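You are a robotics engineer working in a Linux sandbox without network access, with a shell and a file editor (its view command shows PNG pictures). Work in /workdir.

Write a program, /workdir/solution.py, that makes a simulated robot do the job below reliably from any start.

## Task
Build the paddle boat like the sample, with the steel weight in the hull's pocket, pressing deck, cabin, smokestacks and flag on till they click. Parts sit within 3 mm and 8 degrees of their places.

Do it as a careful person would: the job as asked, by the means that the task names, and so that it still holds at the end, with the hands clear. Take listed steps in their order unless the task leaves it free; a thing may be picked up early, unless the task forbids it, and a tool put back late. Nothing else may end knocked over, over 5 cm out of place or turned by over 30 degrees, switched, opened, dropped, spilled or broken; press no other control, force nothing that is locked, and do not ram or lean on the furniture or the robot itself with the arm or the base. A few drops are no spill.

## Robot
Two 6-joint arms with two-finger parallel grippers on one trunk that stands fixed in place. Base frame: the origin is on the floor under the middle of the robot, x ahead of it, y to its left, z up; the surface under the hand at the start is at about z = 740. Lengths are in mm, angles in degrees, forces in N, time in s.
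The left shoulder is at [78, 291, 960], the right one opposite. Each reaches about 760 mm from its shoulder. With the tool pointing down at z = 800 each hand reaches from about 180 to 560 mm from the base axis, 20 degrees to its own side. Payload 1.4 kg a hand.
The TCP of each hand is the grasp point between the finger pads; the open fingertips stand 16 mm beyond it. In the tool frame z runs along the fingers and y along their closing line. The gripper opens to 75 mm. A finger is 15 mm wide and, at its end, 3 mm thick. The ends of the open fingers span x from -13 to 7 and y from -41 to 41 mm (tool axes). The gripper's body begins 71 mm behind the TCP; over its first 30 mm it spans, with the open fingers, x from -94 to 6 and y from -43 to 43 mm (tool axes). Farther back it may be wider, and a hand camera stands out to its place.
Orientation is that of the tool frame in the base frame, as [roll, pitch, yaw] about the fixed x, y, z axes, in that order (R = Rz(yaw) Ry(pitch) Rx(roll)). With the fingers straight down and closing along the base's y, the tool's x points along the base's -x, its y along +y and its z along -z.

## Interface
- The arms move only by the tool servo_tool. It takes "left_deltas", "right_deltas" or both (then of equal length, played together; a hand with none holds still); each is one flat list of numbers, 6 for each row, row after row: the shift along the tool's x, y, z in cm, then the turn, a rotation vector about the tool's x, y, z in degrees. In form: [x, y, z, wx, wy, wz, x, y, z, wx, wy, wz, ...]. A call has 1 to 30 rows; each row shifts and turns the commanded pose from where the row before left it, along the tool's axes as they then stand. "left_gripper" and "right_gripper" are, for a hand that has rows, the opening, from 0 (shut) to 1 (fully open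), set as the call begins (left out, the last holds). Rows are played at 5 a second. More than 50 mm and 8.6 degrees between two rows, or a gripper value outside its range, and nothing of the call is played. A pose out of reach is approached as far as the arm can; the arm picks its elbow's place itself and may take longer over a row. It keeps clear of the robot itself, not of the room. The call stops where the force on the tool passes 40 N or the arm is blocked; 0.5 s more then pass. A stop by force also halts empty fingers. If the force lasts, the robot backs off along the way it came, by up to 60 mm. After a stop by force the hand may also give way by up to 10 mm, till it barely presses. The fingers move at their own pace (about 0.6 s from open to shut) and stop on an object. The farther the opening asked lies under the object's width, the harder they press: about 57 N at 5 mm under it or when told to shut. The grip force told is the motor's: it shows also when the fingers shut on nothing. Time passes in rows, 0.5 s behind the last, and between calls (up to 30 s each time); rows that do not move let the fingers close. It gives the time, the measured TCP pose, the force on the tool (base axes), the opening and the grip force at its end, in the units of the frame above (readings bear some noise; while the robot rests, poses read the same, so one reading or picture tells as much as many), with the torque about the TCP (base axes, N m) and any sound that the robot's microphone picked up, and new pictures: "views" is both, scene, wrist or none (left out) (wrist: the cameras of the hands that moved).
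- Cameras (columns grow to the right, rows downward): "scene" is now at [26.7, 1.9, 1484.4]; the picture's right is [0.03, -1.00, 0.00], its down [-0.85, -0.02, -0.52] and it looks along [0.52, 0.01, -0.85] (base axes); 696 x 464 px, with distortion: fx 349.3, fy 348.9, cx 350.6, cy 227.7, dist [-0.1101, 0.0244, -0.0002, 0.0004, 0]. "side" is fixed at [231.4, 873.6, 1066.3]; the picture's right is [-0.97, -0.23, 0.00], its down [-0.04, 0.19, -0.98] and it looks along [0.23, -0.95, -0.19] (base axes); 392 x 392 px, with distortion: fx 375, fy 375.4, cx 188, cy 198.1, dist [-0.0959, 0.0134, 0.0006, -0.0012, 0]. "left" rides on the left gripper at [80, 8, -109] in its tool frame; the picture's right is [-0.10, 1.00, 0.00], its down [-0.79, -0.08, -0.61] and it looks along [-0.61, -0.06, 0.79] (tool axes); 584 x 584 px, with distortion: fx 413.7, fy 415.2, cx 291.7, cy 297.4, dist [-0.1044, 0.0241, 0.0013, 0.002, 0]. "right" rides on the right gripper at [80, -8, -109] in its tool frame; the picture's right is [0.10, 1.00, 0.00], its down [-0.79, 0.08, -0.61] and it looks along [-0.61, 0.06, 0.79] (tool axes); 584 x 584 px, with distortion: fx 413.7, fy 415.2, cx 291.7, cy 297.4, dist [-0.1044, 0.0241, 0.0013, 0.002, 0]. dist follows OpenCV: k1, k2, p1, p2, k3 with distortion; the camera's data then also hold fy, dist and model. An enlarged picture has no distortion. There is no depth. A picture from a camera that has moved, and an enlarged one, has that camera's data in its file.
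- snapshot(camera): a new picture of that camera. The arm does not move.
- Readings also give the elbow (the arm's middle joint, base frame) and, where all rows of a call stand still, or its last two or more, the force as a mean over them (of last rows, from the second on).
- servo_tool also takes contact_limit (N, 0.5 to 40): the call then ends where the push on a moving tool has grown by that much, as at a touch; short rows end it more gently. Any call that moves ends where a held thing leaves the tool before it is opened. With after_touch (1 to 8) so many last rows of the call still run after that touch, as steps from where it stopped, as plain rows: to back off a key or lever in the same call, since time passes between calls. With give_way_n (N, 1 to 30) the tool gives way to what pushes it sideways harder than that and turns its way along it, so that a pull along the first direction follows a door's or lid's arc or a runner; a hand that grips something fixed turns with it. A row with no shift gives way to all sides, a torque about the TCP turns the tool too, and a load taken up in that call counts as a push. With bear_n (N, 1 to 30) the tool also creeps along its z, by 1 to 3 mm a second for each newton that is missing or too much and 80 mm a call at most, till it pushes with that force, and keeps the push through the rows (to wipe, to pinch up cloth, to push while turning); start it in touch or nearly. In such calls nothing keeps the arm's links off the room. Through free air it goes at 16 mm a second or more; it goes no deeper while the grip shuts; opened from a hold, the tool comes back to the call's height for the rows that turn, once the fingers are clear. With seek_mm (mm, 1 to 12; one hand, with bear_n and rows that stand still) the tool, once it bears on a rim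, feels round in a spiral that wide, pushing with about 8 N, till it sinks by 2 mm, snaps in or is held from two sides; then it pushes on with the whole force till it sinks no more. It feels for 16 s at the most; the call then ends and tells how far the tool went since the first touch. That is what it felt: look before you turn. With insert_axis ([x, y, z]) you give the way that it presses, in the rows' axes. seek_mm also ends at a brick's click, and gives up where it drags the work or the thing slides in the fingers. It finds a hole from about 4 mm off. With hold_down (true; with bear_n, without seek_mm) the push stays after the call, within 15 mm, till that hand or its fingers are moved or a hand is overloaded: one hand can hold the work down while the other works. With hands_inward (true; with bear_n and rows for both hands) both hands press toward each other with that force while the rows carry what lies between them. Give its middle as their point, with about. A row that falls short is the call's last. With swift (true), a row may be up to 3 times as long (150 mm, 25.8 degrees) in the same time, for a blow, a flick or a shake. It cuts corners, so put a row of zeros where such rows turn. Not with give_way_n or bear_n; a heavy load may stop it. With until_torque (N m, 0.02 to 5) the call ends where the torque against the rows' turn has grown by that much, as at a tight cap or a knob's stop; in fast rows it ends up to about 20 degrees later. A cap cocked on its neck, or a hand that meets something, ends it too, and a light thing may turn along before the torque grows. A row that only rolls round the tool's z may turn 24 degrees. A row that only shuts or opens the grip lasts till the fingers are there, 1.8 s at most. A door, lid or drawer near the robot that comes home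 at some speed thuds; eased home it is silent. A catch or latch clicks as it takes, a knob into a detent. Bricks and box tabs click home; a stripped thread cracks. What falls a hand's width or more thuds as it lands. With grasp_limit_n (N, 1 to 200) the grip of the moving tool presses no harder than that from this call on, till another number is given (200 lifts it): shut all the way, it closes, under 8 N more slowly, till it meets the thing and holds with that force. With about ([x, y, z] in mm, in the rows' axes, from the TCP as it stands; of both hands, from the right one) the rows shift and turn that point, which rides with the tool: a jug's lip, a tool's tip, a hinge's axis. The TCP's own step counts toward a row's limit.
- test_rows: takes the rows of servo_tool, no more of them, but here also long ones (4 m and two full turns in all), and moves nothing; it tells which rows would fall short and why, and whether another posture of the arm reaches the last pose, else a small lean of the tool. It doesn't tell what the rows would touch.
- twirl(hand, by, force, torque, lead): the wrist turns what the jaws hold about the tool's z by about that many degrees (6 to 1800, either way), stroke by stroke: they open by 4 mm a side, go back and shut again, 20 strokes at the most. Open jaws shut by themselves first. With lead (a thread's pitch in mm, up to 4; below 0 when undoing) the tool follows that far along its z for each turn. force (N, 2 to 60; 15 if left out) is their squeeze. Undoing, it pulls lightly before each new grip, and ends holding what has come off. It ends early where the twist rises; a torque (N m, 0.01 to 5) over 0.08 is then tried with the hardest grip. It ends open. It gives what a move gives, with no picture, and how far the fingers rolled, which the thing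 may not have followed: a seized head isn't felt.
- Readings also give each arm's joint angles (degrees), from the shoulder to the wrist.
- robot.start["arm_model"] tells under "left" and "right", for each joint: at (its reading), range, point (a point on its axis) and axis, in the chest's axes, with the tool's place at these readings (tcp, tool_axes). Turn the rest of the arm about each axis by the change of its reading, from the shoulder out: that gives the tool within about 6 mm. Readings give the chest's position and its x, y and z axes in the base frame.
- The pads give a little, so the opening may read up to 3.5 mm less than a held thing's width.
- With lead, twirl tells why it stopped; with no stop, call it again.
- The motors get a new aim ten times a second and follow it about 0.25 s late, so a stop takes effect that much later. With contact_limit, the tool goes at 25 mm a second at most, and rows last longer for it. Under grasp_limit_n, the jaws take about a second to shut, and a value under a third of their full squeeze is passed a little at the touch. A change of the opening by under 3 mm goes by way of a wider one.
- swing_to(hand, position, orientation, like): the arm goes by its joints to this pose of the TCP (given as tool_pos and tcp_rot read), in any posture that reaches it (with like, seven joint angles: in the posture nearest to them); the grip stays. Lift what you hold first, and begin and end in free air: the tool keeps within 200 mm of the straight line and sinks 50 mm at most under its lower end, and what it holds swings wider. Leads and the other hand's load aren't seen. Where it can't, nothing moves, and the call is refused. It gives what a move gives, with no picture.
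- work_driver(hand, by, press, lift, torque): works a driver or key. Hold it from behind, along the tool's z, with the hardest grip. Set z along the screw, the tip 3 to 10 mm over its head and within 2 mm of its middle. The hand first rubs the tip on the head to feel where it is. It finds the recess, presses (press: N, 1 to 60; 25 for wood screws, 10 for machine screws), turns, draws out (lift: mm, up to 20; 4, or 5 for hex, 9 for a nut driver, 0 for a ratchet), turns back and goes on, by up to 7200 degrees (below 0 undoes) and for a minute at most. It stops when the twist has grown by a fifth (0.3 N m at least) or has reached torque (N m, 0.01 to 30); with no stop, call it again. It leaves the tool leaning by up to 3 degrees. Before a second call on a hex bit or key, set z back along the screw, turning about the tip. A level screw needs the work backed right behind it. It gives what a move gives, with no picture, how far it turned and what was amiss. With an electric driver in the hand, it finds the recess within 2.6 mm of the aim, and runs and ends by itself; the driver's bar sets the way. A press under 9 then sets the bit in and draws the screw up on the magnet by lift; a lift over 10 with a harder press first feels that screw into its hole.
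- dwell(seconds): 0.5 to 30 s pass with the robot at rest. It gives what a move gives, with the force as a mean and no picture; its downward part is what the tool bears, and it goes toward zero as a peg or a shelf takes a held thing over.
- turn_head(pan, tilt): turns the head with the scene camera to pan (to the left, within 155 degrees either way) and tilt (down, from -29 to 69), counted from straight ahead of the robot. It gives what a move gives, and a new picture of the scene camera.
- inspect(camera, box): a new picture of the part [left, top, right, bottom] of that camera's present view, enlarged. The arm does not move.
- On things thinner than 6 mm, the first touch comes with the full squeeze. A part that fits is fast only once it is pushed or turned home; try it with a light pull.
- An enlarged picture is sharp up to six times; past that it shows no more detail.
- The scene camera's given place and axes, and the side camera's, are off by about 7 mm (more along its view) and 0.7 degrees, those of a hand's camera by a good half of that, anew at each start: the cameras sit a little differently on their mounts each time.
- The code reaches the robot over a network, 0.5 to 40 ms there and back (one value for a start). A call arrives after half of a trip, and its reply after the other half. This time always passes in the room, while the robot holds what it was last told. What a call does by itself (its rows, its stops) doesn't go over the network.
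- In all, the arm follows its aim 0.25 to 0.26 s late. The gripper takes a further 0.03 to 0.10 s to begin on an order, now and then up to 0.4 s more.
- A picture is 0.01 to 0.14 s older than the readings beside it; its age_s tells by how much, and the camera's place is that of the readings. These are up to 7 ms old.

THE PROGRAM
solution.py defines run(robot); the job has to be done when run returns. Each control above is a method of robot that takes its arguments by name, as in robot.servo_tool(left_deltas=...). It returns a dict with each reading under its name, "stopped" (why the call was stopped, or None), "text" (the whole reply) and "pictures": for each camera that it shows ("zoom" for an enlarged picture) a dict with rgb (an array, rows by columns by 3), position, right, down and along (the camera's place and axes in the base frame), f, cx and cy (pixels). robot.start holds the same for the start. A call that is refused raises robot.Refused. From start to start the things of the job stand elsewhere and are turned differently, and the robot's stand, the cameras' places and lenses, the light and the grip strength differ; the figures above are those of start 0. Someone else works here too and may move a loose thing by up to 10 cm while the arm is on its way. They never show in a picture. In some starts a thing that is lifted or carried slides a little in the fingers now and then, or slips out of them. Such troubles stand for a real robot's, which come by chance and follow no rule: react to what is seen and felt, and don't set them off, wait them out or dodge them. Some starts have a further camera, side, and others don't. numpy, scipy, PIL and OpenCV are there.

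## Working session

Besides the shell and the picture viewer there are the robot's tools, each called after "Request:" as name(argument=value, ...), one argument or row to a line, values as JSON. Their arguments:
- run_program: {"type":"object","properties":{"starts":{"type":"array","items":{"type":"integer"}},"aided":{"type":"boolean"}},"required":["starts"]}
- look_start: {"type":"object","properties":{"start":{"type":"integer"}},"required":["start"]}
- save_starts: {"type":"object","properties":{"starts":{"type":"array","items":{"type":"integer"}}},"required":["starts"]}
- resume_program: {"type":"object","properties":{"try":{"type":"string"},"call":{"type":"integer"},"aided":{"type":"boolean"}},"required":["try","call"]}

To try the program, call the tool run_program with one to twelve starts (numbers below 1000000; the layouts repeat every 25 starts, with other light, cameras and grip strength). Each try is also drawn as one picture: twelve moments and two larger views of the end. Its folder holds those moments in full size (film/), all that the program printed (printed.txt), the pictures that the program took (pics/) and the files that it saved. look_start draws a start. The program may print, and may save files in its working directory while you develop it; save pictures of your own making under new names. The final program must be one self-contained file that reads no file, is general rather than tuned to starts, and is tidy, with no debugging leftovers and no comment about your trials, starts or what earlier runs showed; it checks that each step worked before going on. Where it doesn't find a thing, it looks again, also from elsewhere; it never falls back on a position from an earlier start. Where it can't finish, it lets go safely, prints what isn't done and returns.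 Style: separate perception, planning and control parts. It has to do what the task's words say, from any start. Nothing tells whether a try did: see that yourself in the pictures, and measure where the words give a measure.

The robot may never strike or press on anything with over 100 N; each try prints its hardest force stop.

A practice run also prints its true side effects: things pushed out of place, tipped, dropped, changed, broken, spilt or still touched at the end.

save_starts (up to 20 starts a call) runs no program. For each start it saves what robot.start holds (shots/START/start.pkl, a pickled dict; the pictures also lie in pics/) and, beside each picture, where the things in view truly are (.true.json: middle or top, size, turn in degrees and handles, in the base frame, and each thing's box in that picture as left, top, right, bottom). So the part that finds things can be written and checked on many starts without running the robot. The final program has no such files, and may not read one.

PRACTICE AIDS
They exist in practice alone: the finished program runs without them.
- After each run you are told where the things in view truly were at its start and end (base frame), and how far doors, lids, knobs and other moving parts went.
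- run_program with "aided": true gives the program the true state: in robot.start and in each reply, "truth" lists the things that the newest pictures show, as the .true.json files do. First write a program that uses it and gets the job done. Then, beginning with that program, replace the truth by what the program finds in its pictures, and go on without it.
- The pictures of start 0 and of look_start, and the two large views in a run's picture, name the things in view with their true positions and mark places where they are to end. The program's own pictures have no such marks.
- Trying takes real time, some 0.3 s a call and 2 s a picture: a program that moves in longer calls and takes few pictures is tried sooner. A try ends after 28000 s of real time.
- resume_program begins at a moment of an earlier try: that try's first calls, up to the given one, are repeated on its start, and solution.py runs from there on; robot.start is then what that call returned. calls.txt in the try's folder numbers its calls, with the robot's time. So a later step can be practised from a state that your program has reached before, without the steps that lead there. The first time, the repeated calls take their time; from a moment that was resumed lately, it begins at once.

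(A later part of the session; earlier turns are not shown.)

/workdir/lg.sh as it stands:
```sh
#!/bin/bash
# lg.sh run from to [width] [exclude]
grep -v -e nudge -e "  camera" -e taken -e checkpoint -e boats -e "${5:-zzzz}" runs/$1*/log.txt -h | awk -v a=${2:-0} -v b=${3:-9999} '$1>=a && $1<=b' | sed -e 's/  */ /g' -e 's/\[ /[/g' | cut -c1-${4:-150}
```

```bash
cd /workdir; for r in runs/030*; do echo "== $r"; grep -h -e SETBACK -e felt -e LOST -e REVIEW $r/log.txt | sed -e 's/  */ /g' -e 's/\[ /[/g' | cut -c1-110; done
```

```text
== runs/030_start202
 46 103 SETBACK the steel weight is not where it was
 63 123 felt -2.26 [1.4 -4.2 4. 0.2 -0.7 -0.5] [-3.2 -1.2 4.8]
319 465 REVIEW paddle wheel axle 0.91 [0.2 -0.8 -0. ]
319 465 REVIEW life ring 0.81 [-0.1 0.2 0. ]
== runs/030_start203
 45 76 felt 0.03 [-4. -3.7 4. -0.3 -0. -0.6] [-2.1 -0.8 3.5]
177 266 SETBACK the smokestack is not where it was
290 439 REVIEW paddle wheel axle 0.92 [-1. 0.3 -0. ]
290 439 REVIEW life ring 0.82 [-0.2 -0.9 -0. ]
== runs/030_start209
 57 104 felt -2.78 [6.2 -3.8 4. -0.1 0.7 -0.3] [-0.6 0.4 3.2]
275 391 REVIEW paddle wheel axle 0.88 [0.6 -0.5 -0. ]
275 391 REVIEW life ring 0.80 [0.9 -0.1 -0. ]
== runs/030_start211
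 29 68 SETBACK the steel weight lies otherwise than planned
 53 97 felt -0.24 [-3.1 -5.2 4. -0.9 -0. 0.3] [-6.8 -3.3 2.6]
262 390 REVIEW paddle wheel axle 0.92 [-0.2 -0.6 -0. ]
262 390 REVIEW life ring 0.81 [-0.2 -0.1 -0. ]
== runs/030_start212
 53 93 felt -0.40 [3.4 3.9 4. 1.2 -0.8 0.1] [0.2 -0.4 3.4]
126 198 SETBACK the life ring lies otherwise than planned
203 301 SETBACK the smokestack is not where it was
249 366 REVIEW paddle wheel axle 0.91 [-0. -0.7 -0. ]
249 366 REVIEW life ring 0.80 [-0.4 0.2 0. ]
== runs/030_start213
 42 74 felt -0.21 [-3.6 -3.7 4. -0.4 -1. 0. ] [-4.9 0.4 4.2]
287 421 REVIEW paddle wheel axle 0.91 [-0.1 -0.8 -0. ]
287 421 REVIEW life ring 0.77 [0.7 -0.2 -0. ]
== runs/030_start214
 47 85 felt -0.50 [4.8 -3.7 4. -0.5 0.3 0. ] [-8.1 3.6 2. ]
240 330 REVIEW paddle wheel axle 0.95 [0.2 -1.3 -0.1]
240 330 REVIEW life ring 0.79 [0.6 -0.1 -0. ]
== runs/030_start215
 58 104 felt 1.46 [4.2 -3.7 4. -0.6 -0.2 -0.6] [-2.8 -0.1 3.7]
365 537 REVIEW paddle wheel axle 0.92 [0.4 -1.4 -0.1]
365 537 REVIEW life ring 0.75 [-0.1 1.5 0. ]
== runs/030_start216
 55 100 felt 0.40 [-5.9 5.4 4. -0.6 -0. 0.1] [1.6 1.5 2.2]
296 480 SETBACK the flag does not sit right
320 504 REVIEW paddle wheel axle 0.89 [-0.4 0.3 -0. ]
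320 504 REVIEW life ring 0.80 [1.2 1. 0. ]
== runs/030_start217
 43 80 felt -0.68 [-3.2 6.3 4. 0.4 -0.2 -0.3] [-5.9 4.4 2.9]
146 225 SETBACK the steel weight does not go in
186 271 felt 0.13 [4.9 3.9 4.3 2.8 -0.2 -0.4] [-3.1 2.7 3.3]
284 404 SETBACK the life ring is not where it was
435 661 SETBACK stopped in row 2 (right hand): the arm was blocked; the commanded pose is now the measured one
486 729 REVIEW paddle wheel axle 0.93 [0.2 -2.3 -0.1]
486 729 REVIEW life ring 0.80 [0.4 -1.1 -0. ]
489 736 SETBACK no grip reaches the paddle wheel axle
492 739 SETBACK no grip reaches the paddle wheel axle
495 742 SETBACK no grip reaches the paddle wheel axle
498 745 SETBACK no grip reaches the paddle wheel axle
501 748 SETBACK no grip reaches the paddle wheel axle
504 751 SETBACK no grip reaches the paddle wheel axle
507 754 SETBACK no grip reaches the paddle wheel axle
510 757 SETBACK no grip reaches the paddle wheel axle
513 760 SETBACK no grip reaches the paddle wheel axle
== runs/030_start218
 55 100 felt -0.20 [4.4 4.7 4. -0.4 0.2 -0.1] [-3.6 2. 3.3]
279 411 REVIEW paddle wheel axle 0.89 [0.7 -0.5 -0. ]
279 411 REVIEW life ring 0.79 [0.3 0.3 -0. ]
== runs/030_start220
 43 79 felt -0.41 [4.1 -5.2 4. -0. 0.2 -0.7] [-5.5 4.5 1.5]
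257 374 REVIEW paddle wheel axle 0.90 [0.3 -0.9 -0. ]
257 374 REVIEW life ring 0.82 [0.8 -0.5 -0. ]
```

```bash
cd /workdir; cat dev/models.py
```

```text
from dataclasses import dataclass
from shapes import *

# All places are in the hull's frame: origin on the board under its middle, x to the bow, y away from the robot.
BOARD_HEIGHT = 752.0
BOARD, TABLE = (-371.0, 383.0, -135.0, 119.5), (-393.0, 490.0, -178.0, 170.0)
TABLE_TOP = -12.0
STAND = (-400.0, 157.0, -385.0, 385.0, 865.0, 915.0)    # the robot's own plate, in the base frame
SAMPLE = shift(249.0, 70.0)
HALF_OUTLINE = np.array([(-77, 21), (-69, 29), (23, 29), (51, 21), (71, 8), (77, 2)], float)
OUTLINE = np.vstack([HALF_OUTLINE * [1, -1], HALF_OUTLINE[::-1]])
AXLE_X = -19.0


def hull_shape():
    shape, inner = Shape(3.0), inset(OUTLINE, 3.0)
    foot, floor, notch, flare, top = 0.6, 3.4, 16.6, 25.0, 27.6
    shape.slab(OUTLINE, foot, floor, BLUE)
    shape.rim(OUTLINE, foot, BLUE, up=-1.0)
    shape.corners(OUTLINE, foot, top, BLUE)
    shape.rim(inner, floor, BLUE, outward=-1.0)
    for a, b, c, d in zip(OUTLINE, np.roll(OUTLINE, -1, 0), np.roll(inner, -1, 0), inner):
        normal = np.array([b[1] - a[1], a[0] - b[0], 0])
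        if a[1] != b[1]:
            shape.slab([a, b, c, d], foot, top, BLUE)
            shape.edge([*a, top], [*b, top], [0, 0, 1], normal, BLUE)
            shape.edge([*d, top], [*c, top], [0, 0, 1], -normal, BLUE)
            continue
        shape.slab(rectangle(AXLE_X - 4, AXLE_X + 4, a[1], d[1]), foot, notch, BLUE)
        for ends in ((a, d), (b, c)):
            side = np.sign(ends[0][0] - AXLE_X)
            cut = [(AXLE_X + 7.3 * side, top), (AXLE_X + 4 * side, flare), (AXLE_X + 4 * side, notch), (AXLE_X, notch)]
            shape.solid([[x, end[1], z] for end in ends
                         for x, z in cut[:2] + [(cut[1][0], foot), (end[0], foot), (end[0], top)]], BLUE)
            for end, facing in zip(ends, (normal, -normal)):
                for (x0, z0), (x1, z1) in zip([(end[0], top)] + cut, cut):
                    shape.edge([x0, end[1], z0], [x1, end[1], z1], [side * (z1 - z0), 0, side * (x0 - x1)], facing, BLUE)
    bracket = np.array([(23.4, -12.4), (23.4, 12.4), (12.3, 12.4), (12.3, 9.7), (20.7, 9.7), (20.7, -9.7),
                        (12.3, -9.7), (12.3, -12.4)])
    for side in (-1, 1):
        shape.rim(bracket * side + [AXLE_X, 0], 7.3, BLUE)
        for wall in (rectangle(20.7, 23.4, -12.4, 12.4), rectangle(12.3, 20.7, 9.7, 12.4), rectangle(12.3, 20.7, -12.4, -9.7)):
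            shape.slab(wall * side + [AXLE_X, 0], foot, 7.3, BLUE)
        shape.slab(rectangle(77.5, 84, -14, 14) * side, 0, 8, WOOD)
        for x in (-56, 14):
            shape.slab(rectangle(x - 9, x + 9, 29.5 * side, 36.5 * side), 0, 8, WOOD)
    return shape.done()


def weight_shape():
    shape = Shape()
    corners = np.array([(x, y, z) for x in (-1, 1) for y in (-1, 1) for z in (-1, 1)])
    shape.polyhedron(np.vstack([corners * ((20, 9, 5.5) - 0.6 * bevel) for bevel in 1 - np.eye(3)]), STEEL)
    return shape.done()


def axle_shape():
    shape = Shape(2.5)
    shape.lathe([(3, -32), (3, 32)], STEEL, turn(0, -90), sides=16)
    for end in (turn(0, -90), turn(0, 90)):
        shape.lathe([(18, 32), (18, 34)], RED, end, sides=32)
        shape.lathe([(18, 44), (18, 46)], RED, end, sides=32)
        shape.solid(apply(end, [[16 * np.cos(a), 16 * np.sin(a), z] for a in np.arange(8) * np.pi / 4 for z in (32, 46)]), RED)
    return shape.done()


def deck_shape():
    shape = Shape(3.0)
    shape.prism(OUTLINE, -2, 0, WHITE)
    shape.slab(inset(OUTLINE, 3.5), -6, -2, WHITE)
    shape.prism(rectangle(-28.8, 14.8, -13.9, 13.9), 0, 11.7, WHITE, rooted=True)
    shape.lathe(peg(3.9, 0, 17.7, (1.1, 1.5)), WHITE, shift(-59), rooted=True, sides=16)
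    shape.lathe(peg(3.0, 0, 8.8, (1.1, 1.5)), WHITE, shift(45), rooted=True, sides=16)
    return shape.done()


def ring_shape():
    shape = Shape()
    shape.lathe([(12, -5), (14, -3), (14, 3), (12, 5), (7.5, 5), (5.5, 3), (5.5, -3), (7.5, -5)], ORANGE, hollow=True, sides=32)
    return shape.done()


def cabin_shape():
    shape = Shape(2.5)
    shape.prism(rectangle(-25.9, 25.9, -18, 18), 0.4, 21.8, YELLOW)
    shape.prism(rectangle(-28, 28, -20, 20), 21.8, 23.7, YELLOW)
    for side in (-1, 1):
        shape.lathe(peg(3.9, 23.7, 32.2, (1.15, 2.1)), YELLOW, shift(15 * side), rooted=True, sides=12)
        for x in (-14, 0, 14):
            shape.disc(shift(x, 18.4 * side, 13.1) @ turn(0, -90 * side), 4.65, NAVY)
        for y in (-7, 7):
            shape.disc(shift(26.3 * side, y, 13.1) @ turn(1, 90 * side), 4.65, NAVY)
    return shape.done()


def stack_shape():
    shape = Shape()
    shape.lathe([(8.9, 0.1), (8.9, 21.9)], RED, sides=32)
    shape.lathe([(9.47, 21.9), (9.47, 26.7), (9.1, 27.05)], BLACK, sides=32)
    return shape.done()


def flag_shape():
    shape = Shape()
    shape.lathe([(8.05, 0.1), (8.05, 14.9)], WHITE)
    shape.lathe(peg(2.0, 14.9, 47, (0.8, 1.0)), WHITE, rooted=True, sides=16)
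    shape.polyhedron([[x, y, z] for y in (-1, 1) for x, z in ((1.5, 29.1), (1.5, 45.1), (21.3, 38.1))], GREEN)
    return shape.done()


def fittings_shape():
    """The low things that are fixed to the board, and the next kit's board."""
    shape = Shape()
    shape.slab(rectangle(TABLE[0] - 60, TABLE[0], *BOARD[2:]), TABLE_TOP, 0, WOOD)
    for x in (-296, -272):
        shape.slab(rectangle(x - 2.5, x + 2.5, -97, -3), 0, 3, WOOD)
    shape.slab(rectangle(272, 279, -63, -56), 0, 7, WOOD)
    shape.slab(rectangle(233, 305, -1, 17), 0, 0.2, WHITE)
    return shape.done()


# A finger's sections along the tool's z: z, front x, back x, and inner and outer y beyond half the opening.
FINGER = np.array([(-60, 8.3, -92.8, 2.8, 23.6), (-50, 7.9, -66.1, 2.1, 21.4), (-35, 7.5, -46.9, 1.2, 15.5),
                   (-20, 7.3, -35.2, 0.76, 9.2), (-8, 6.8, -25.4, 0.3, 5.75), (2, 6.9, -17.3, -0.1, 4.2),
                   (10, 7.0, -10.6, 0.0, 2.7), (15.8, 5.7, -5.1, 0.0, 2.5)])


def finger_shape(side):
    shape = Shape()
    rings = [np.array([[front, side * inner, z], [front, side * outer, z], [back, side * outer, z], [back, side * inner, z]])
             for z, front, back, inner, outer in FINGER]
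    for a, b in zip(rings, rings[1:]):
        shape.solid(np.vstack([a, b]), GREY)
        faces = [np.array([a[k - 1], a[k], b[k], b[k - 1]]) for k in range(4)]
        normals = [np.cross(f[2] - f[0], f[3] - f[1]) for f in faces]
        normals = [n * np.sign(n @ (f.mean(0) - np.vstack([a, b]).mean(0))) for n, f in zip(normals, faces)]
        for k in range(4):
            shape.edge(a[k], b[k], normals[k], normals[(k + 1) % 4], GREY, count=6)
            if b is rings[-1]:
                shape.edge(b[k - 1], b[k], normals[k], [0, 0, 1], GREY, count=3)
    return shape.done()


def carriage_shape():
    shape = Shape()
    shape.slab(rectangle(-95, 11, -70, 70), -105, -57, GREY)
    return shape.done()


def turns(axis, step):
    return [turn(axis, a) for a in range(0, 360, step)]


UPRIGHT = np.eye(4)


@dataclass(eq=False)
class Hold:
    """A place on a part for the two pads, described with the part turned as it lies."""
    headings: tuple     # of the closing line, from y
    width: float
    band: tuple         # the heights between which the pads touch
    tips: float         # the height that the fingertips reach down to
    at: tuple = (0, 0)
    cost: float = 0.0
    firm: bool = True   # false where the hold only serves to move the part to a better place
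    rest: np.ndarray = None


@dataclass(eq=False)
class Kind:
    """What the parts of one kind share."""
    name: str
    shape: Shape
    twins: np.ndarray               # the turns that leave it the same
    rests: tuple = (UPRIGHT,)       # the ways in which it can lie
    folds: int = 1                  # how often its outline repeats in a full turn when upright; 0 if it is round
    spot: tuple = ()                # the colour that it is found by, and the middle of that colour
    areas: tuple = ()               # the least and the most of that colour that shows, in square millimetres
    faces: tuple = ()               # for pale parts: rest, outline and middle of the face that is then on top
    tries: int = 3                  # how many guesses at a sighting are worth refining
    blur: float = 0.4               # how wide its edges look
    plain: float = 0.72             # the score of a fit from which on no better one is sought
    sure: float = 0.55              # the least score of a find
    holds: tuple = ()
    skews: tuple = (0,)             # how far it may be left to the shutting pads to turn it
    lean_limit: float = 0.0         # how far it may lean when let go, and still fall into its rest
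    lead: float = 0.0               # the depth of its fit
    bite: float = 2.0               # how far it must have sunk to count as started in its fit
    play: float = 0.8               # how far off it may come to its fit
    hover: float = 5.0              # how far over its fit it is lined up
    clicks: bool = False
    axis: int = None                # the axis that it is round about, if any

    def headings(self, rest):
        folds = self.folds if rest is UPRIGHT else 1
        return range(0, 360 // folds, 15) if folds else [0]

    def lean(self, M):
        """The angle between a pose and the nearest way to lie flat."""
        ups = np.array([rest[2, :3] for rest in self.rests]) @ self.twins[:, :3, :3]
        return np.degrees(np.arccos(min(1.0, (ups @ M[2, :3]).max())))


def both(first, second):
    return np.array([a @ b for a in first for b in second])


ALL_ROUND = tuple(range(0, 360, 15))
HULL, FITTINGS, CARRIAGE = hull_shape(), fittings_shape(), carriage_shape()
FINGERS = {side: finger_shape(side) for side in (-1, 1)}
ON_EDGE, ON_END, LYING_DOWN = turn(0, 90), turn(1, 85), turn(1, 88.7)
FALLEN_FLAG = tuple(turn(1, 90) @ turn(2, a) for a in (-70, 70, 180))
WEIGHT = Kind("steel weight", weight_shape(), both(turns(2, 180), turns(0, 180)), (UPRIGHT, ON_EDGE), 2, tries=4,
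              blur=1.2, plain=0.93, sure=0.8,
              faces=((UPRIGHT, rectangle(-20, 20, -9, 9), (0, 0, 5.5)), (ON_EDGE, rectangle(-20, 20, -5.5, 5.5), (0, 9, 0))),
              holds=(Hold((0,), 18, (-5.5, 5.5), -2.5),
                     Hold((90,), 40, (-5.5, 5.5), 0.7, cost=0.5),
                     Hold((90,), 40, (-5.5, 5.5), -3.0, cost=0.3),
                     Hold((90,), 40, (-9, 9), 0.0, cost=0.5, firm=False, rest=ON_EDGE),
                     Hold((0,), 11, (-9, 9), 0.0, cost=0.5, firm=False, rest=ON_EDGE)),
              skews=(0, -15, 15, -30, 30), lean_limit=40.0, lead=4.0, play=1.1)
AXLE = Kind("paddle wheel axle", axle_shape(), both(turns(2, 180), turns(1, 10)), spot=(RED, (0, 39, 0)), areas=(250, 1500),
            tries=2, holds=(Hold((90,), 6, (-1, 1), -3.8), Hold((90,), 36, (-2, 2), -6.0, (0, 39), 4.0)), lead=25.6, play=1.6, axis=1)
DECK = Kind("deck", deck_shape(), UPRIGHT[None], faces=((UPRIGHT, OUTLINE, (0, 0, 0)),),
            holds=(Hold((0, 180), 28, (0, 11), 2.6, (-7, 0)),
                   Hold((90, 270), 44, (0, 11), 2.6, (-7, 0)),
                   Hold(ALL_ROUND, 8, (0, 16), 3.0, (-59, 0), 2.5, False),
                   Hold(ALL_ROUND, 6, (0, 7), 1.8, (45, 0), 3.5, False)),
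            lean_limit=30.0, lead=4.0, bite=0.4, hover=9.0, clicks=True)
RING = Kind("life ring", ring_shape(), both(turns(0, 180), turns(2, 15)), folds=0, spot=(ORANGE, (0, 0, 0)), areas=(150, 1100),
            holds=(Hold((0,), 28, (-3, 3), -2.4), Hold((0,), 28, (-3, 3), -0.5, cost=0.8)),
            lean_limit=30.0, lead=18.0, play=1.4, axis=2)
CABIN = Kind("cabin", cabin_shape(), np.array(turns(2, 180)), (UPRIGHT, turn(0, 85), ON_END), 2,
             spot=(YELLOW, (0, 0, 14)), areas=(500, 4000),
             holds=(Hold((0,), 40, (21, 24), 11.0),
                    Hold((90,), 56, (21, 24), 13.0, cost=0.3),
                    Hold(ALL_ROUND, 8, (24, 30), 26.0, (15, 0), 2.5, False),
                    Hold((90, 270), 56, (-18, 18), 0.0, (0, -20), 1.0, False, turn(0, 85)),
                    Hold((0, 180), 40, (-26, 26), 8.0, (20, 0), 1.0, False, ON_END)),
             lean_limit=25.0, lead=12.0, clicks=True)
STACK = Kind("smokestack", stack_shape(), np.array(turns(2, 15)), (UPRIGHT, LYING_DOWN), 0, spot=(RED, (0, 0, 10)), areas=(25, 600),
             holds=(Hold((0,), 19, (0, 27), 9.0),
                    Hold((0,), 19, (0, 27), 16.0, cost=0.4),
                    Hold((0, 180), 19, (-2, 2), -4.5, (20, 0), 1.0, False, LYING_DOWN),
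                    Hold((90, 270), 27, (-8, 8), 0.0, (13.5, 0), 1.5, False, LYING_DOWN)),
             lean_limit=15.0, lead=8.5, clicks=True, axis=2)
FLAG = Kind("flag", flag_shape(), UPRIGHT[None], (UPRIGHT,) + FALLEN_FLAG, spot=(GREEN, (8, 0, 37.5)), areas=(8, 260), tries=8,
            holds=(Hold(ALL_ROUND, 16, (0, 15), 3.0),
                   Hold(ALL_ROUND, 16, (0, 15), 7.5, cost=0.8),
                   *(Hold((0, 180), 16, (-2, 2), -4.0, (x, 0), 1.0, False, rest) for rest in FALLEN_FLAG for x in (9, 13))),
            lean_limit=15.0, lead=9.0, clicks=True)
DECK_TOP, ROOF_TOP = 30.0, 54.0
BUILD_ORDER = [(WEIGHT, shift(AXLE_X, 0, 8.5)), (AXLE, shift(AXLE_X, 0, 20)), (DECK, shift(z=DECK_TOP)),
               (RING, shift(-59, 0, DECK_TOP + 5)), (CABIN, shift(-7, 0, DECK_TOP)), (STACK, shift(-22, 0, ROOF_TOP)),
               (STACK, shift(8, 0, ROOF_TOP)), (FLAG, shift(45, 0, DECK_TOP))]
SAMPLE_BOAT = merged([(HULL, SAMPLE)] + [(kind.shape, SAMPLE @ seat) for kind, seat in BUILD_ORDER[1:]])
EMPTY_HULL = Kind("hull", HULL, UPRIGHT[None], spot=(BLUE, (-5, 0, 14)), areas=(3000, 13000))
```

```bash
cd /workdir; cat dev/plan.py
```

```text
from scene import *
from arm import *

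STANDOFF = 45.0         # how far behind its grasp a hand stops to look
HOVER = 20.0            # how far over the start of its fit a part is brought
MARGINS = (32.0, 22.0, 12.0)    # the room to keep on a way, in the order of choice
PRESS_FORCE = 20.0
PARKED = np.array([0.0, -20.0, 80.0, 80.0, 90.0, 0.0])
WALLS = np.array([498.0, 170.0])
NEXT_KIT = (((-800, -140, -20), (-400, 170, 70)), ((-560, 25, 0), (-408, 110, 255)))
OWN_BODY = ((STAND[::2], STAND[1::2]), ((-80, -70, 900), (75, 70, 1560)))
GRIPPER_BOXES = (((-97, -48, -150), (11, 48, -60)), ((0, -16, -160), (95, 16, -118)))
CAMERA_BALL = (np.array([89.0, 0.0, -121.0]), 26.0)
HAND_MARKS = np.array([(*CAMERA_BALL[0], CAMERA_BALL[1]), (-93, 0, -60, 0), (-25, 0, -8, 0), (0, 0, 15.8, 0)])
REGRASP_COST = 2.0


@dataclass(eq=False)
class Grip:
    pose: np.ndarray    # the tool in the part's frame
    width: float
    cost: float
    firm: bool          # fit for setting the part in its place


@lru_cache(maxsize=None)
def grips(kind):
    """Every way to hold a kind of part, with the pads' patch of contact centred on the hold."""
    x, z = np.meshgrid(np.arange(-26, 7.1, 0.5), np.arange(-8, 15.9, 0.5))
    on_pad = (x <= np.interp(z, FINGER[:, 0], FINGER[:, 1])) & (x >= np.interp(z, FINGER[:, 0], FINGER[:, 2]))
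    pad = np.c_[x[on_pad], 0 * x[on_pad], z[on_pad]]
    found = []
    for hold in kind.holds:
        place = inverse(UPRIGHT if hold.rest is None else hold.rest) @ shift(*hold.at)
        for tilt in range(-40, 80, 5):
            leaning = turn(1, -tilt) @ TOOL_DOWN
            points = apply(leaning, pad)
            rise = hold.tips - points[:, 2].min()
            patch = points[(points[:, 2] + rise > hold.band[0]) & (points[:, 2] + rise < hold.band[1])]
            pose = shift(-patch[:, 0].mean(), 0, rise) @ leaning
            found += [Grip(place @ turn(2, way) @ pose, hold.width, hold.cost, hold.firm) for way in hold.headings]
    return [grip for grip in found if gripper_gap(apply(inverse(grip.pose), kind.shape.skin), grip.width + 3.0) > 0.6]


def tilt_of(tools):
    """How far tools lean about their closing lines: positive with the camera's side down."""
    return np.degrees(np.arctan2(-tools[..., 2, 0], -tools[..., 2, 2]))


@lru_cache(maxsize=None)
def landings(kind, rest_index):
    """How a part is held, relative to a rest, when it is let go there, and how far it then leans; by grip and twin.

    Where the hand would have to lie too flat, the part leans in its stead and falls into the rest."""
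    rest, shape = kind.rests[rest_index], kind.shape
    floor = apply(rest, shape.vertices)[:, 2].min()
    poses, leans = [], []
    for grip in grips(kind):
        for twin in kind.twins:
            tool, held = rest @ twin @ grip.pose, rest @ twin
            lean = np.clip(tilt_of(tool) - np.clip(tilt_of(tool), -20.0, 35.0), -kind.lean_limit, kind.lean_limit)
            if lean:
                held = frame(rotvec(np.radians(lean) * tool[:3, 1])) @ held
                held[2, 3] = floor - (shape.vertices @ held[2, :3]).min()
            poses.append(inverse(rest) @ held)
            leans.append(abs(lean))
    return np.reshape(poses, (-1, len(kind.twins), 4, 4)), np.reshape(leans, (-1, len(kind.twins)))


def box_points(low, high):
    return np.stack(np.meshgrid(*np.linspace(low, high, 3).T), -1).reshape(-1, 3)


def gripper_gap(points, opening):
    """The least distance of points, given in the tool's frame, from the fingers, the gripper's body and its camera."""
    x, y, z = points[:, 0], np.abs(points[:, 1]) - opening / 2, points[:, 2]
    front, back, inner, outer = (np.interp(z, FINGER[:, 0], FINGER[:, k]) for k in range(1, 5))
    beyond = np.array([np.maximum(x - front, 0.78 * (back - x)), np.maximum(inner - y, y - outer), np.maximum(z - 15.8, -62 - z)])
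    least = (np.sqrt((np.maximum(beyond, 0) ** 2).sum(0)) + np.minimum(beyond.max(0), 0)).min(initial=99.0)
    behind = points[z < -35]
    gaps = [box_gap(behind, *box) for box in GRIPPER_BOXES] + [np.linalg.norm(behind - CAMERA_BALL[0], axis=1) - CAMERA_BALL[1]]
    return min(least, np.min(gaps, initial=99.0) - 2.0)


@lru_cache(maxsize=None)
def gripper_balls(opening):
    """Points on the gripper's outside, in the tool's frame, with the room that each needs."""
    z = np.r_[15.8:-20:-3.0, -20:-61:-10.0]
    front, back, inner, outer = (np.interp(z, FINGER[:, 0], FINGER[:, k]) for k in range(1, 5))
    fingers = np.vstack([np.c_[x, side * (opening / 2 + y), z]
                         for x in (front, (front + back) / 2, back) for y in (inner, outer) for side in (-1, 1)])
    body = np.vstack([box_points(*box) for box in GRIPPER_BOXES])
    return np.vstack([fingers, body, CAMERA_BALL[0]]), np.r_[np.zeros(len(fingers)), np.full(len(body), 2.0), CAMERA_BALL[1] + 2.0]


SAMPLE_SKIN = thinned(SAMPLE_BOAT.skin, 3.0)


class Space:
    """Tells how much room an arm has among the things of a scene."""

    def __init__(self, scene, arms, without=None):
        self.base = scene.base
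        cloud = np.vstack([scene.boat.skin, SAMPLE_SKIN, FITTINGS.skin])
        self.cloud = np.vstack([cloud[cloud[:, 2] > 2.5]]
                               + [apply(part.pose, part.kind.shape.skin) for part in scene.loose if part is not without])
        self.other_arm = {hand: arm_balls(other, PARKED) for hand, other in zip(HANDS, HANDS[::-1])}

    def around(self, points, radii):
        """Room from the walls, the next kit and the robot's own body."""
        own = apply(inverse(self.base), points)
        gaps = ([(WALLS - points[:, :2]).min(1)] + [box_gap(points, *box) for box in NEXT_KIT]
                + [box_gap(own, *box) for box in OWN_BODY])
        return (np.min(gaps, axis=0) - radii).min()

    def room(self, arm, q, tool, opening, part=None, carried=None):
        """The least gap of the arm at these joints; also from a further part, and that of a carried one."""
        points, radii = gripper_balls(round(opening))
        near = self.cloud[np.abs(self.cloud[:, 0] - tool[0, 3]) < 190]
        if part is not None:
            near = np.vstack([near, apply(part.pose, part.kind.shape.skin)])
        near = apply(inverse(tool), near)
        least = gripper_gap(near[(np.abs(near[:, 1]) < 80) & (near[:, 2] < 35)], opening)
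        if carried is not None:
            shape = carried.kind.shape
            least = min(least, box_gap(apply(inverse(carried.pose), near), shape.low, shape.high).min(initial=99.0))
            corners = apply(carried.pose, box_points(shape.low, shape.high))
            points, radii = np.vstack([points, corners]), np.r_[radii, np.zeros(len(corners))]
        points = apply(tool, points)
        least = min(least, (points[:, 2] - radii - ground(points, 2.0 + radii)).min(), self.around(points, radii) - 2.0)
        balls, sizes = (a[2:] for a in arm_balls(arm.hand, q))
        others, other_sizes = self.other_arm[arm.hand]
        apart = np.linalg.norm(balls[:, None] - others, axis=2) - sizes[:, None] - other_sizes
        balls = apply(self.base, balls)
        return min(least, self.around(balls, sizes), apart.min() - 30.0, (balls[:, 2] - sizes).min() - 40.0)

    def clear(self, arm, way, opening, carried, margin):
        """Whether a way through these joint angles keeps a margin, which may shrink toward its ends."""
        steps = [way[0]]
        for a, b in zip(way, way[1:]):
            far, turned = gap(forward(arm.hand, a), forward(arm.hand, b))
            steps += list(np.linspace(a, b, 2 + int(max(far / 14.0, turned / 5.0, np.abs(b - a).max() / 4.0)))[1:])
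        tools = [arm.model.footing() @ forward(arm.hand, q + arm.model.errors[:6]) for q in steps]
        along = np.r_[0, np.cumsum([sum(gap(a, b)) for a, b in zip(tools, tools[1:])])]

        def room(k):
            return self.room(arm, steps[k], tools[k], opening, carried=carried)

        needed = np.minimum(room(0) + margin / 80.0 * along, room(-1) + margin / 80.0 * (along[-1] - along)) - 2.0
        order = np.argsort(np.arange(len(steps)) * 0.618 % 1)
        return all(room(k) >= min(margin, needed[k]) for k in order)

    def route(self, arm, goal, opening, carried=None):
        """Legs of joint angles from where the arm is to a goal, as low as a wide margin allows, and that margin."""
        start = arm.angles

        def raised(q, up, back):
            tool = arm.model.tool(q)
            inward = unit((apply(self.base, arm_root(arm.hand)) - tool[:3, 3]) * [1, 1, 0])
            return arm.model.rough_joints(shift(*(back * inward + [0, 0, up])) @ tool)

        heights = [arm.model.tool(q)[2, 3] for q in (start, goal)]
        detours = [[]]
        for back in (0, 40, 110):
            for level in min(heights) + np.array([0, 20, 40, 65, 95, 130, 180]):
                detours.append([raised(q, max(0, level - z), back) for q, z in zip((start, goal), heights)])
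        for up, back in ((60, 0), (100, 60), (0, 0), (40, -60)):
            folded = [np.r_[q[0], PARKED[1:]] for q in (start, goal)]
            detours += [[raised(start, up, back), *turning, raised(goal, up, back)] for turning in (folded[:1], folded[1:], folded)]
        ways = [[start, *detour, goal] for detour in detours if joint_margin(np.array(detour or [PARKED])).min() > 1.0]
        for margin in MARGINS:
            for way in ways:
                way = [start] + [b for a, b in zip(way, way[1:]) if np.abs(b - a).max() > 0.7]
                if self.clear(arm, way, opening, carried, margin):
                    return [list(np.linspace(a, b, 9)[1:]) for a, b in zip(way, way[1:])] or [[goal]], margin
        raise Setback("there is no free way")


def hand_costs(arm, tools, rise, fine):
    """How awkward it is to hold each tool pose, the standoff behind it and a pose above it; infinite where it can't be.

    For fine work, a stretched arm counts for more."""
    marks = tools[..., None, :3, 3] + np.einsum("...ij,kj->...ki", tools[..., :3, :3], HAND_MARKS[:, :3])
    room = np.minimum(marks[..., 2] - ground(marks), WALLS[1] - marks[..., 1]) - HAND_MARKS[:, 3]
    free = (room.min(-1) > 0) & (tools[..., 2, 2] < -0.5)
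    costs, tools = np.full(free.shape, np.inf), tools[free]
    q = np.array([arm.model.rough_joints(M) for M in (tools, tools @ shift(z=-STANDOFF), shift(z=rise) @ tools)])
    margin, elbow = joint_margin(q).min(0), q[..., 2].min(0)
    cost = (0.6 * ramp(margin, 14.0, 2.0) + 1.2 * ramp(elbow, 65.0, 25.0) + fine * 3.0 * ramp(elbow, 52.0, 28.0) ** 2
            + (q[0, :, 5] / 170.0) ** 2 + ((q[0, :, 4] - 90.0) / 60.0) ** 2
            + (np.degrees(np.arccos(-np.maximum(tools[:, 2, 2], -1))) / 60.0) ** 2)
    costs[free] = np.where(margin > 2.0, cost, np.inf)
    return costs


@dataclass(eq=False)
class Site:
    """Where a transfer can begin or end."""
    pose: np.ndarray        # of the part at rest
    held: np.ndarray        # its poses in the hand there, by grip and variant, relative to that
    costs: np.ndarray       # of these
    seated: bool = False


@dataclass(eq=False)
class Stop:
    """One end of a transfer."""
    cost: float
    pose: np.ndarray = None     # of the part in the hand, turned so that the grip applies
    opening: float = 0.0        # that has room there
    rest: np.ndarray = None     # the part's pose without the hand


@dataclass(eq=False)
class Transfer:
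    cost: float
    arm: "Arm"
    grip: Grip
    pick: Stop
    drop: Stop
    final: bool


class Planner:
    """Chooses the hand and the grip for one part, with stops on the board between grips where one won't do."""

    def __init__(self, scene, arms, part, failed=()):
        self.scene, self.arms, self.part, self.kind = scene, arms, part, part.kind
        self.space = Space(scene, arms, without=part)
        self.grips = grips(self.kind)
        self.grip_poses = np.array([grip.pose for grip in self.grips])
        self.grip_costs = np.array([[grip.cost for grip in self.grips]] * len(arms))
        for transfer in failed:
            alike = np.einsum("gij,ij->g", self.grip_poses[:, :3, :3], transfer.grip.pose[:3, :3]) > 2.9
            self.grip_costs[arms.index(transfer.arm), alike] += 0.4
        self.stops = {}

    def lying(self, pose):
        skews = np.array(self.kind.skews)
        held = both(self.kind.twins, [turn(2, skew) for skew in skews])
        return Site(pose, held[None], np.tile(np.abs(skews) / 6.0, len(self.kind.twins))[None])

    def landing(self, pose, rest_index):
        held, leans = landings(self.kind, rest_index)
        return Site(pose, held, leans / 20.0)

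    def seat(self, pose):
        tilts = tilt_of(self.grip_poses)
        costs = np.where([grip.firm for grip in self.grips], (tilts / 32.0) ** 2 + 0.02 * np.maximum(0, -tilts), np.inf)
        return Site(pose, self.kind.twins[None], costs[:, None], seated=True)

    def rough_costs(self, site, wanted=True):
        """By arm, grip and variant, without a look at the things around; only for the arms' grips that are wanted."""
        size = (len(self.grips), site.held.shape[1])
        costs = np.full((len(self.arms), *size), np.inf)
        for arm, own, rows in zip(self.arms, costs, np.broadcast_to(wanted, costs.shape[:2])):
            tools = site.pose @ np.broadcast_to(site.held, (*size, 4, 4))[rows] @ self.grip_poses[rows, None]
            own[rows] = hand_costs(arm, tools, HOVER + self.kind.lead if site.seated else 30.0, site.seated)
        return costs + site.costs

    def stop(self, site, hand, row, costs):
        """The best variant for an arm's grip at a site, with the room around the hand taken into account."""
        if (site, hand, row) not in self.stops:
            best = Stop(np.inf)
            for k in np.argsort(costs)[:14]:
                if costs[k] < best.cost:
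                    pose = site.pose @ site.held[row % len(site.held), k]
                    rest = site.pose @ self.kind.twins[k * len(self.kind.twins) // len(costs)]
                    cost, opening = self.rate(self.arms[hand], self.grips[row], pose, rest, site.seated)
                    best = min(best, Stop(cost + costs[k], pose, opening, rest), key=lambda stop: stop.cost)
            self.stops[site, hand, row] = best
        return self.stops[site, hand, row]

    def rate(self, arm, grip, pose, rest, seated):
        """The cost of the narrowness around a grip, and the best opening to come or leave with."""
        tool, part = pose @ grip.pose, Part(self.kind, rest)
        q = arm.model.rough_joints(tool)
        best = (np.inf, 0.0)
        if seated and self.kind.clicks and not can_press(arm, q):
            return best
        shut = min(self.space.room(arm, q, M, grip.width) for M in (tool, shift(z=12.0) @ tool))
        for spare in (24.0, 16.0, 10.0, 7.0) if shut > 1.2 else ():
            opening = min(75.0, grip.width + spare)
            cost = ramp(opening - grip.width, 20.0, 6.0) * (0.55 if seated else 1.35)
            if cost >= best[0]:
                break
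            rooms = [shut]
            for back in (0.0, 8.0, 20.0, STANDOFF):
                if min(rooms) > 1.2:
                    away = tool @ shift(z=-back)
                    rooms.append(self.space.room(arm, arm.model.rough_joints(away), away, opening, part))
            if min(rooms) > 1.2:
                cost += 2.0 * ramp(min(rooms), 2.4, 1.2) + 1.5 * ramp(min(rooms[2:]), 5.0, 2.0) + ramp(rooms[-1], 14.0, 2.0)
                best = min(best, (cost, opening))
        if best[0] == np.inf:
            return best
        eye = tool @ shift(z=0.0 if seated else -STANDOFF) @ arm.model.mount[:, 3]
        return best[0] + 2.0 * self.scene.hidden(part, eye[:3]), best[1]

    def true_costs(self, site):
        """By arm and grip."""
        costs = self.rough_costs(site)
        return np.array([[self.stop(site, hand, row, own).cost for row, own in enumerate(rows)] for hand, rows in enumerate(costs)])

    def between(self, start, end, limit=np.inf):
        """The cheapest single transfer from one site to another, if one costs less than the limit."""
        picks, drops = self.rough_costs(start), self.rough_costs(end)
        least, best = self.grip_costs + picks.min(2) + drops.min(2), None
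        for hand, row in sorted(np.argwhere(least < limit).tolist(), key=lambda index: least[tuple(index)]):
            if least[hand, row] >= limit:
                break
            pick = self.stop(start, hand, row, picks[hand, row])
            if self.grip_costs[hand, row] + pick.cost + drops[hand, row].min() < limit:
                drop = self.stop(end, hand, row, drops[hand, row])
                if self.grip_costs[hand, row] + pick.cost + drop.cost < limit:
                    limit = self.grip_costs[hand, row] + pick.cost + drop.cost
                    best = Transfer(limit, self.arms[hand], self.grips[row], pick, drop, end.seated)
        return best

    def open_sites(self, rest_indices):
        """Where the part can be set down, on open stretches of the board."""
        shape, sites = self.kind.shape, []
        for x in np.arange(-240.0, 230.0, 52.0):
            for y in (-95.0, -55.0, 0.0, 45.0):
                near = self.space.cloud[np.linalg.norm(self.space.cloud[:, :2] - [x, y], axis=1) < shape.radius + 30] * [1, 1, 0]
                for index in rest_indices:
                    lying = apply(self.kind.rests[index], shape.vertices - shape.centre)
                    low, high = lying.min(0), lying.max(0)
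                    for yaw in self.kind.headings(self.kind.rests[index])[::2]:
                        place = shift(x, y, -low[2]) @ turn(2, yaw)
                        if (within(BOARD, apply(place, lying), -8.0).all()
                                and box_gap(apply(inverse(place), near), low, high).min(initial=99.0) > 22):
                            sites.append(self.landing(place @ self.kind.rests[index] @ shift(*-shape.centre), index))
        return sites

    def transfer(self, seat):
        """The next transfer of the part on its way to a seat."""
        start, end = self.lying(self.part.pose), self.seat(seat)
        best = self.between(start, end)
        limit = np.inf if best is None else best.cost - REGRASP_COST
        if limit < 1.5 or best is not None and started(self.part, seat):
            return best
        picks, onward = (self.grip_costs + self.true_costs(site) for site in (start, end))
        sites = self.open_sites([0])
        ways = np.array([sum(np.linalg.norm((site.pose - pose)[:2, 3]) for pose in (start.pose, seat)) / 1500.0 for site in sites])
        rests = ways + self.least_through(onward, [self.lying(site.pose) for site in sites])
        options = zip(rests + self.least_through(picks, sites), ways, sites)
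        for least, way, site in sorted(options, key=lambda option: option[0])[:30]:
            second = least < limit and self.between(self.lying(site.pose), end, limit - way)
            first = second and self.between(start, site, limit - way - second.cost)
            if first:
                best, limit = first, first.cost + second.cost + way - 0.3
        return best or self.fetch(start, picks, sites, rests)

    def least_through(self, costs, sites):
        """For each site, the least sum of a grip's cost elsewhere and its rough cost there."""
        return np.array([(costs + self.rough_costs(site, costs < np.inf).min(2)).min() for site in sites])

    def fetch(self, start, picks, uprights, rests):
        """A transfer that only lays the part where it can be stood up next."""
        onward = np.full(picks.shape, np.inf)
        for k in np.argsort(rests)[:60]:
            onward = np.minimum(onward, self.grip_costs + self.rough_costs(uprights[k]).min(2) + rests[k])
        sites = self.open_sites(range(1, len(self.kind.rests)))
        costs = self.least_through(picks, sites) + self.least_through(onward, [self.lying(site.pose) for site in sites])
        for k in np.argsort(costs)[:30]:
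            first = costs[k] < np.inf and self.between(start, sites[k])
            if first:
                return first
        raise Setback(f"no grip reaches the {self.kind.name}")

    def set_aside(self, transfer):
        """A stop nearby where the part in the hand can be put down again."""
        hand, row = self.arms.index(transfer.arm), self.grips.index(transfer.grip)
        wanted = np.arange(len(self.grips)) == row
        options = [(np.linalg.norm((site.pose - transfer.arm.tool)[:3, 3]) / 300.0, self.rough_costs(site, wanted)[hand, row], site)
                   for site in self.open_sites([0])]
        for _, costs, site in sorted(options, key=lambda option: option[0] + option[1].min())[:20]:
            stop = self.stop(site, hand, row, costs)
            if stop.cost < np.inf:
                return stop
        return transfer.pick


def can_press(arm, q):
    return joint_margin(q + push_offset(arm.hand, q, (0, 0, 8), np.array([0, 0, -PRESS_FORCE]))) > -4.0


def viewpoints(space, arm, target, distance, margin):
    """Joint angles from which the hand's camera has a target in clear view, with the camera's direction; best first."""
    outward = target - apply(space.base, arm_root(arm.hand))
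    bearing = np.degrees(np.arctan2(outward[1], outward[0]))
    aim = apply(arm.model.mount, distance * unit([0, -0.27, 1]))
    found = []
    for tilt in range(-10, 51, 15):
        for roll in range(-90, 91, 30):
            for further in (0, 70, 160):
                R = turn(2, bearing) @ turn(1, -tilt) @ turn(2, roll) @ TOOL_DOWN
                ray = unit(R[:3, :3] @ (aim - arm.model.mount[:3, 3]))
                tool = shift(*(target - apply(R, aim) - further * ray)) @ R
                q = arm.model.rough_joints(tool)
                if joint_margin(q) > 6 and ray[2] < -0.4 and space.room(arm, q, tool, 75.0) > margin:
                    found.append((further / 80.0 + (roll / 120.0) ** 2 + 3 * (1 + ray[2]), q, ray))
                    break
    return [(q, ray) for _, q, ray in sorted(found, key=lambda view: view[0])]


class Aim:
    """Where to try a fit next. The camera may misjudge its place, mostly along the view; each miss narrows that down."""

    def __init__(self, view, play):
        self.spots = np.stack(np.meshgrid(*[np.linspace(-3.0, 3.0, 31)] * 2), -1).reshape(-1, 2)
        along = self.spots @ unit(view[:2])
        self.odds = (1 + along ** 2 / 1.8 + ((self.spots ** 2).sum(1) - along ** 2) / 0.6) ** -2.5
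        self.play = play

    def chances(self, spot, blur):
        return ramp(np.linalg.norm(self.spots - spot, ord=4, axis=1), self.play + blur, self.play - blur)

    def best(self):
        return max(self.spots, key=lambda spot: self.odds @ self.chances(spot, 0.6))

    def missed(self, spot):
        self.odds = self.odds * (1 - 0.85 * self.chances(spot, 0.3))
```

```bash
cd /workdir; ls runs/030_start217 | head -30; ls runs/030_start217/film | head -30; ls runs/030_start217/pics | tail -5; cat dev/devlog.py; cat dev_solution.py
```

```text
c027.pkl
c153.pkl
c222.pkl
c251.pkl
c279.pkl
c284.pkl
c304.pkl
c318.pkl
c345.pkl
c376.pkl
c396.pkl
c411.pkl
c444.pkl
c486.pkl
c489.pkl
c492.pkl
c495.pkl
c498.pkl
c501.pkl
c504.pkl
c507.pkl
c510.pkl
calls.txt
film
film.png
log.txt
o012_survey.jpg
o014_boats.jpg
o014_mount.jpg
o017_boats.jpg
00_0s.png
01_33s.png
02_60s.png
03_101s.png
04_132s.png
05_184s.png
06_231s.png
07_322s.png
08_400s.png
09_566s.png
10_669s.png
11_764s.png
558_zoom.png
560_left.json
560_left.png
561_zoom.json
561_zoom.png
import numpy as np, cv2, pickle, time, os, re
np.set_printoptions(precision=1,suppress=True,linewidth=220)
DEV=dict(t=0.0,calls=0,truth=None,n=0,f=None,extra='')
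def log(*a):
    s='%3d %5.0f '%(DEV['calls'],DEV['t'])+' '.join('%.2f'%x if isinstance(x,float) else str(x) for x in a)
    if os.path.basename(os.getcwd())=='workdir': print(s); return
    with open('log.txt','a') as f: f.write(s+'\n')
def log_reply(control,r):
    DEV['calls']+=1; DEV['t']=r.get('time_s',DEV['t'])
    if r.get('truth'): DEV['truth']=r['truth']
    extra=[l for l in r['text'].split('\n') if l and not any(l.startswith(p) for p in('left_','right_','time_s','chest','head pan','left joints','right joints','stops so far'))]
    if extra and control not in('inspect',): log('>>',' / '.join(extra)[:400])
def log_picture(tag,picture,matches,rot=True):
    from geom import apply
    DEV['n']+=1
    if os.path.basename(os.getcwd())=='workdir': return
    im=np.ascontiguousarray(picture.rgb[...,::-1]).copy()
    for m in matches:
        u=picture.project(apply(m.body.place,m.points)); w=m.residuals(1.5)[1] if hasattr(m,'ratings') else np.ones(len(u))
        for p,ww in zip(u,w): cv2.circle(im,tuple(int(v) for v in np.round(p*16)),14,(0,200,0) if ww>.1 else (255,0,255),-1,cv2.LINE_AA,4)
    cv2.imwrite('o%03d_%s.jpg'%(DEV['calls'],tag.replace(' ','_')),im[::-1,::-1] if rot else im)
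def dump(tag,obj):
    if os.path.basename(os.getcwd())!='workdir': pickle.dump(obj,open('d%03d_%s.pkl'%(DEV['calls'],tag.replace(' ','_')),'wb'))
import io
def _kinds():
    import models
    return {id(v):k for k,v in vars(models).items() if isinstance(v,(models.Kind,models.Shape))}
class _P(pickle.Pickler):
    def persistent_id(s,o):
        if type(o).__name__=='Rig': return 'RIG'
        if type(o).__name__ in('Kind','Shape'):
            if not hasattr(s,'k'): s.k=_kinds()
            return s.k.get(id(o))
class _U(pickle.Unpickler):
    rig=None
    def persistent_load(s,p):
        import models
        return s.rig if p=='RIG' else getattr(models,p)
def save_state(path,obj):
    with open(path,'wb') as f: _P(f).dump(obj)
def load_state(path,rig=None):
    with open(path,'rb') as f:
        u=_U(f);u.rig=rig;return u.load()
def _light(scene):
    import copy
    s=copy.copy(scene);s.boat=None;return s
def dump_view(data,arm,eyes,camera):
    if os.path.basename(os.getcwd())!='workdir' and DEV.get('views',True):
        save_state('v%03d.pkl'%DEV['calls'],dict(data=data,arm=arm,scene=_light(eyes.scene),white=eyes.white,camera=camera))
def checkpoint(b):
    if os.path.basename(os.getcwd())!='workdir':
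        e=dict(vars(b.eyes));e['scene']=_light(e['scene'])
        save_state('c%03d.pkl'%DEV['calls'],dict(arms=b.rig.arms,clicks=b.rig.clicks,eyes=e,b={k:v for k,v in vars(b).items() if k not in('rig','eyes')},calls=DEV['calls']))
        log('checkpoint cpu %.0f'%time.process_time())
def resume(b,path):
    d=load_state(path,b.rig);b.rig.arms=d['arms'];b.rig.clicks=d['clicks'];vars(b.eyes).update(d['eyes']);vars(b).update(d['b']);DEV['calls']=d['calls']
    b.eyes.scene.set_built(b.eyes.scene.built)
def log_survey(picture,scene):
    from fit import Edges
    for p in scene.loose: log('  found',p.kind.name,p.score,p.middle,'lean %.0f'%p.kind.lean(p.pose),'up %.1f'%p.pose[2,2])
    B=scene.bodies();log_picture('survey',picture,[Edges(picture,b,B) for b in B if len(b.shape.points)],rot=False)
import sys;sys.path.insert(0,'/workdir/dev')
import task
from task import *
RESUME=None
if RESUME:
    init=Builder.__init__
    def resumed(b,robot):
        init(b,robot);resume(b,'/workdir/runs/'+RESUME)
    Builder.__init__=resumed
```

```bash
cd /workdir; ./lg.sh 030_start216 262 330 170 "route\|placed\|settle" | head -70; ./lg.sh 030_start213 262 330 170 "route\|placed\|settle" | head -50
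```

```text
262 424 sight flag 0.78 [-1.2 0.6 -0.4 -0.2 -0.2 -1.2] [61.2 70.8]
264 425 sight flag 0.77 [-0.4 0.1 -0.1 -0.1 -0.2 -0.4] [68.8 70.2]
266 428 gripped 14.50 16
269 435 sight flag 0.59 [-4.6 1.2 -0.3 3.5 8.5 0.4] [56.8 75.5]
273 440 sight flag 0.55 [-0. -0. 0. -0.1 0. 0. ] [53.9 79.7]
273 440 lined 3.08 [-0.2 -0.3 1.9 -0.9 -0.5 0.4]
275 442 sight flag 0.47 [0. -0. -0. -0. -0.1 -0. ] [45.6 74.4]
275 442 sunk 0.80 [0. 0.] [0.3 -0.1 8.2 0.9 0.4 -0.5] [-6.3 -1.9 0.5]
278 447 sight flag 0.44 [0. 0. 0. -0. -0. -0.] [42.3 76.4]
278 447 sunk 1.30 [0. 0.] [-1.2 0.2 6.3 0.7 0.7 -0.6] [-5.3 -1.5 1.7]
279 449 lowered [1.2 -1. -5.9 -0.6 -0.4 0. ] [-8. -2.2 1.7]
280 450 pushed 3.00 [1. -0.6 -5.4 -0.4 -0.4 0. ] [1.8 1.5 4. ]
281 451 pushed 5.00 [0.8 -0.5 -4.2 -0.5 -0.4 0.1] [6.1 2.7 6.5]
282 452 pushed 7.00 [0.9 -1. -4.6 -0.5 -0.4 0.1] [4.4 1.7 6.8]
284 457 pushed 9.00 [0.7 0.1 3.1 -0. -0.1 0. ] [-6.9 -1.5 6.4]
286 462 pushed 12.00 [0.5 0.9 4.9 0. 0. -0.1] [-5.3 -0.5 10.1]
288 467 pushed 15.00 [0.1 1.2 4.8 0.2 0.2 -0. ] [-4.7 0.1 12.4]
290 472 pushed 19.00 [-0.2 1.9 6.4 0.1 0.2 -0. ] [3.3 1.6 18.4]
293 477 sight flag 0.40 [-0. 0.1 0.1 -0.1 0.1 -0.1] [31.8 70.2]
296 480 sight flag 0.81 [1.8 -1.1 0.7 -0.9 -2.6 -0.2] [79.7 67.7]
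296 480 RESULT flag [-1.6 0.1 -0.4] 1.92 clicked False
296 480 SETBACK the flag does not sit right
296 480 PLAN flag right 4.15 final True w 16 40.00 40.00 [49.3 0.3 53.4] tilt [33.1 35. ]
298 482 sight flag 0.85 [0.7 -0.2 0.9 0.2 0.1 -0.2] [80. 59.8]
300 484 sight flag 0.81 [0.6 0. 0.3 -0. 0.3 -0.3] [75.8 56.5]
303 488 gripped 14.50 16
304 490 lowered [0.3 -0.5 -0.9 0. -0.4 -0. ] [6.6 2. 0.3]
305 491 pushed 3.00 [-0.8 0.2 1. 0. -0.1 0.1] [5.4 1.9 3.5]
306 492 pushed 5.00 [-1.2 0.4 1.7 0. -0. 0.1] [8.6 0.7 6.3]
307 493 >> heard: snap
307 493 pushed 7.00 [-1. 1. 2.2 -0.1 0. 0.1] [-3.8 -0.4 4.7]
308 494 >> heard: pop
309 494 sight flag 0.51 [0.2 -0.2 0.3 0.5 1.8 0.1] [50.5 70.8]
312 498 sight flag 0.86 [0.3 -0.1 -0.5 -0.5 -2.1 -2.6] [85.5 59.7]
312 498 RESULT flag [0.3 -0.3 1.5] 2.50 clicked True
320 504 head 0.86
320 504 REVIEW paddle wheel axle 0.89 [-0.4 0.3 -0. ]
320 504 REVIEW life ring 0.80 [1.2 1. 0. ]
264 397 sight flag 0.62 [-0.1 0. 1.2 1.2 -3. 0.9] [60.9 77.9]
267 400 sight flag 0.56 [-0. -0. 0. -0. 0.1 0. ] [46.6 77.5]
267 400 lined 4.66 [0.6 0. 0.3 0.6 0.3 -0.1]
269 402 sight flag 0.61 [0.1 -0. -0.1 -0.1 -0.1 0. ] [57.8 74.2]
269 402 sunk 0.80 [0. 0.] [-0. -0.9 6.1 -1. -0.6 0.2] [-3.9 1.1 0.4]
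270 404 lowered [0.8 -0.3 -0.1 0.3 0.1 0. ] [2.7 -0.8 3.4]
271 405 pushed 3.00 [0.7 -0.2 0.2 0.3 0.1 0. ] [1. 0.4 3.5]
272 406 pushed 5.00 [0.5 -0.1 0.4 0.3 0.2 0. ] [0.2 0.6 4.2]
273 407 pushed 7.00 [0.4 0.1 0.7 0.3 0.2 0. ] [1.7 -0.4 5.8]
274 411 >> heard: snap
275 412 >> heard: pop
276 412 sight flag 0.62 [-0.1 0.1 0. -0.1 0.1 -0.1] [58.4 68.7]
279 415 sight flag 0.89 [-0.2 -0.1 -0.1 0.2 -0.8 0.2] [88. 76.8]
279 415 RESULT flag [-1. 0.1 -0.1] 0.95 clicked True
287 421 head 0.87
287 421 REVIEW paddle wheel axle 0.91 [-0.1 -0.8 -0. ]
287 421 REVIEW life ring 0.77 [0.7 -0.2 -0. ]
```

```bash
cd /workdir; grep -h ">>" runs/*/log.txt | sed -e 's/^ *[0-9]* *[0-9]* *>> //' -e 's/[0-9.]\+/N/g' | sort | uniq -c | sort -rn | head -30; grep -l "pop" runs/*/log.txt
```

```text
    460 taken
    206 heard: snap
      7 heard: pop
      4 stopped in row N (left hand): the held thing left the tool; the commanded pose is now the measured one
      3 stopped in row N (right hand): the arm was blocked; the commanded pose is now the measured one
      2 stopped in row N (left hand): the arm was blocked; the commanded pose is now the measured one
      1 stopped in row N (right hand): the held thing left the tool; the commanded pose is now the measured one
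      1 left hand out of reach, approached as far as the arm can: row N (row N: the arm can't take that pose from this posture; short by N mm and N degrees)
runs/025_start136/log.txt
runs/025_start146/log.txt
runs/029_start206/log.txt
runs/029_start208/log.txt
runs/030_start213/log.txt
runs/030_start215/log.txt
runs/030_start216/log.txt
```

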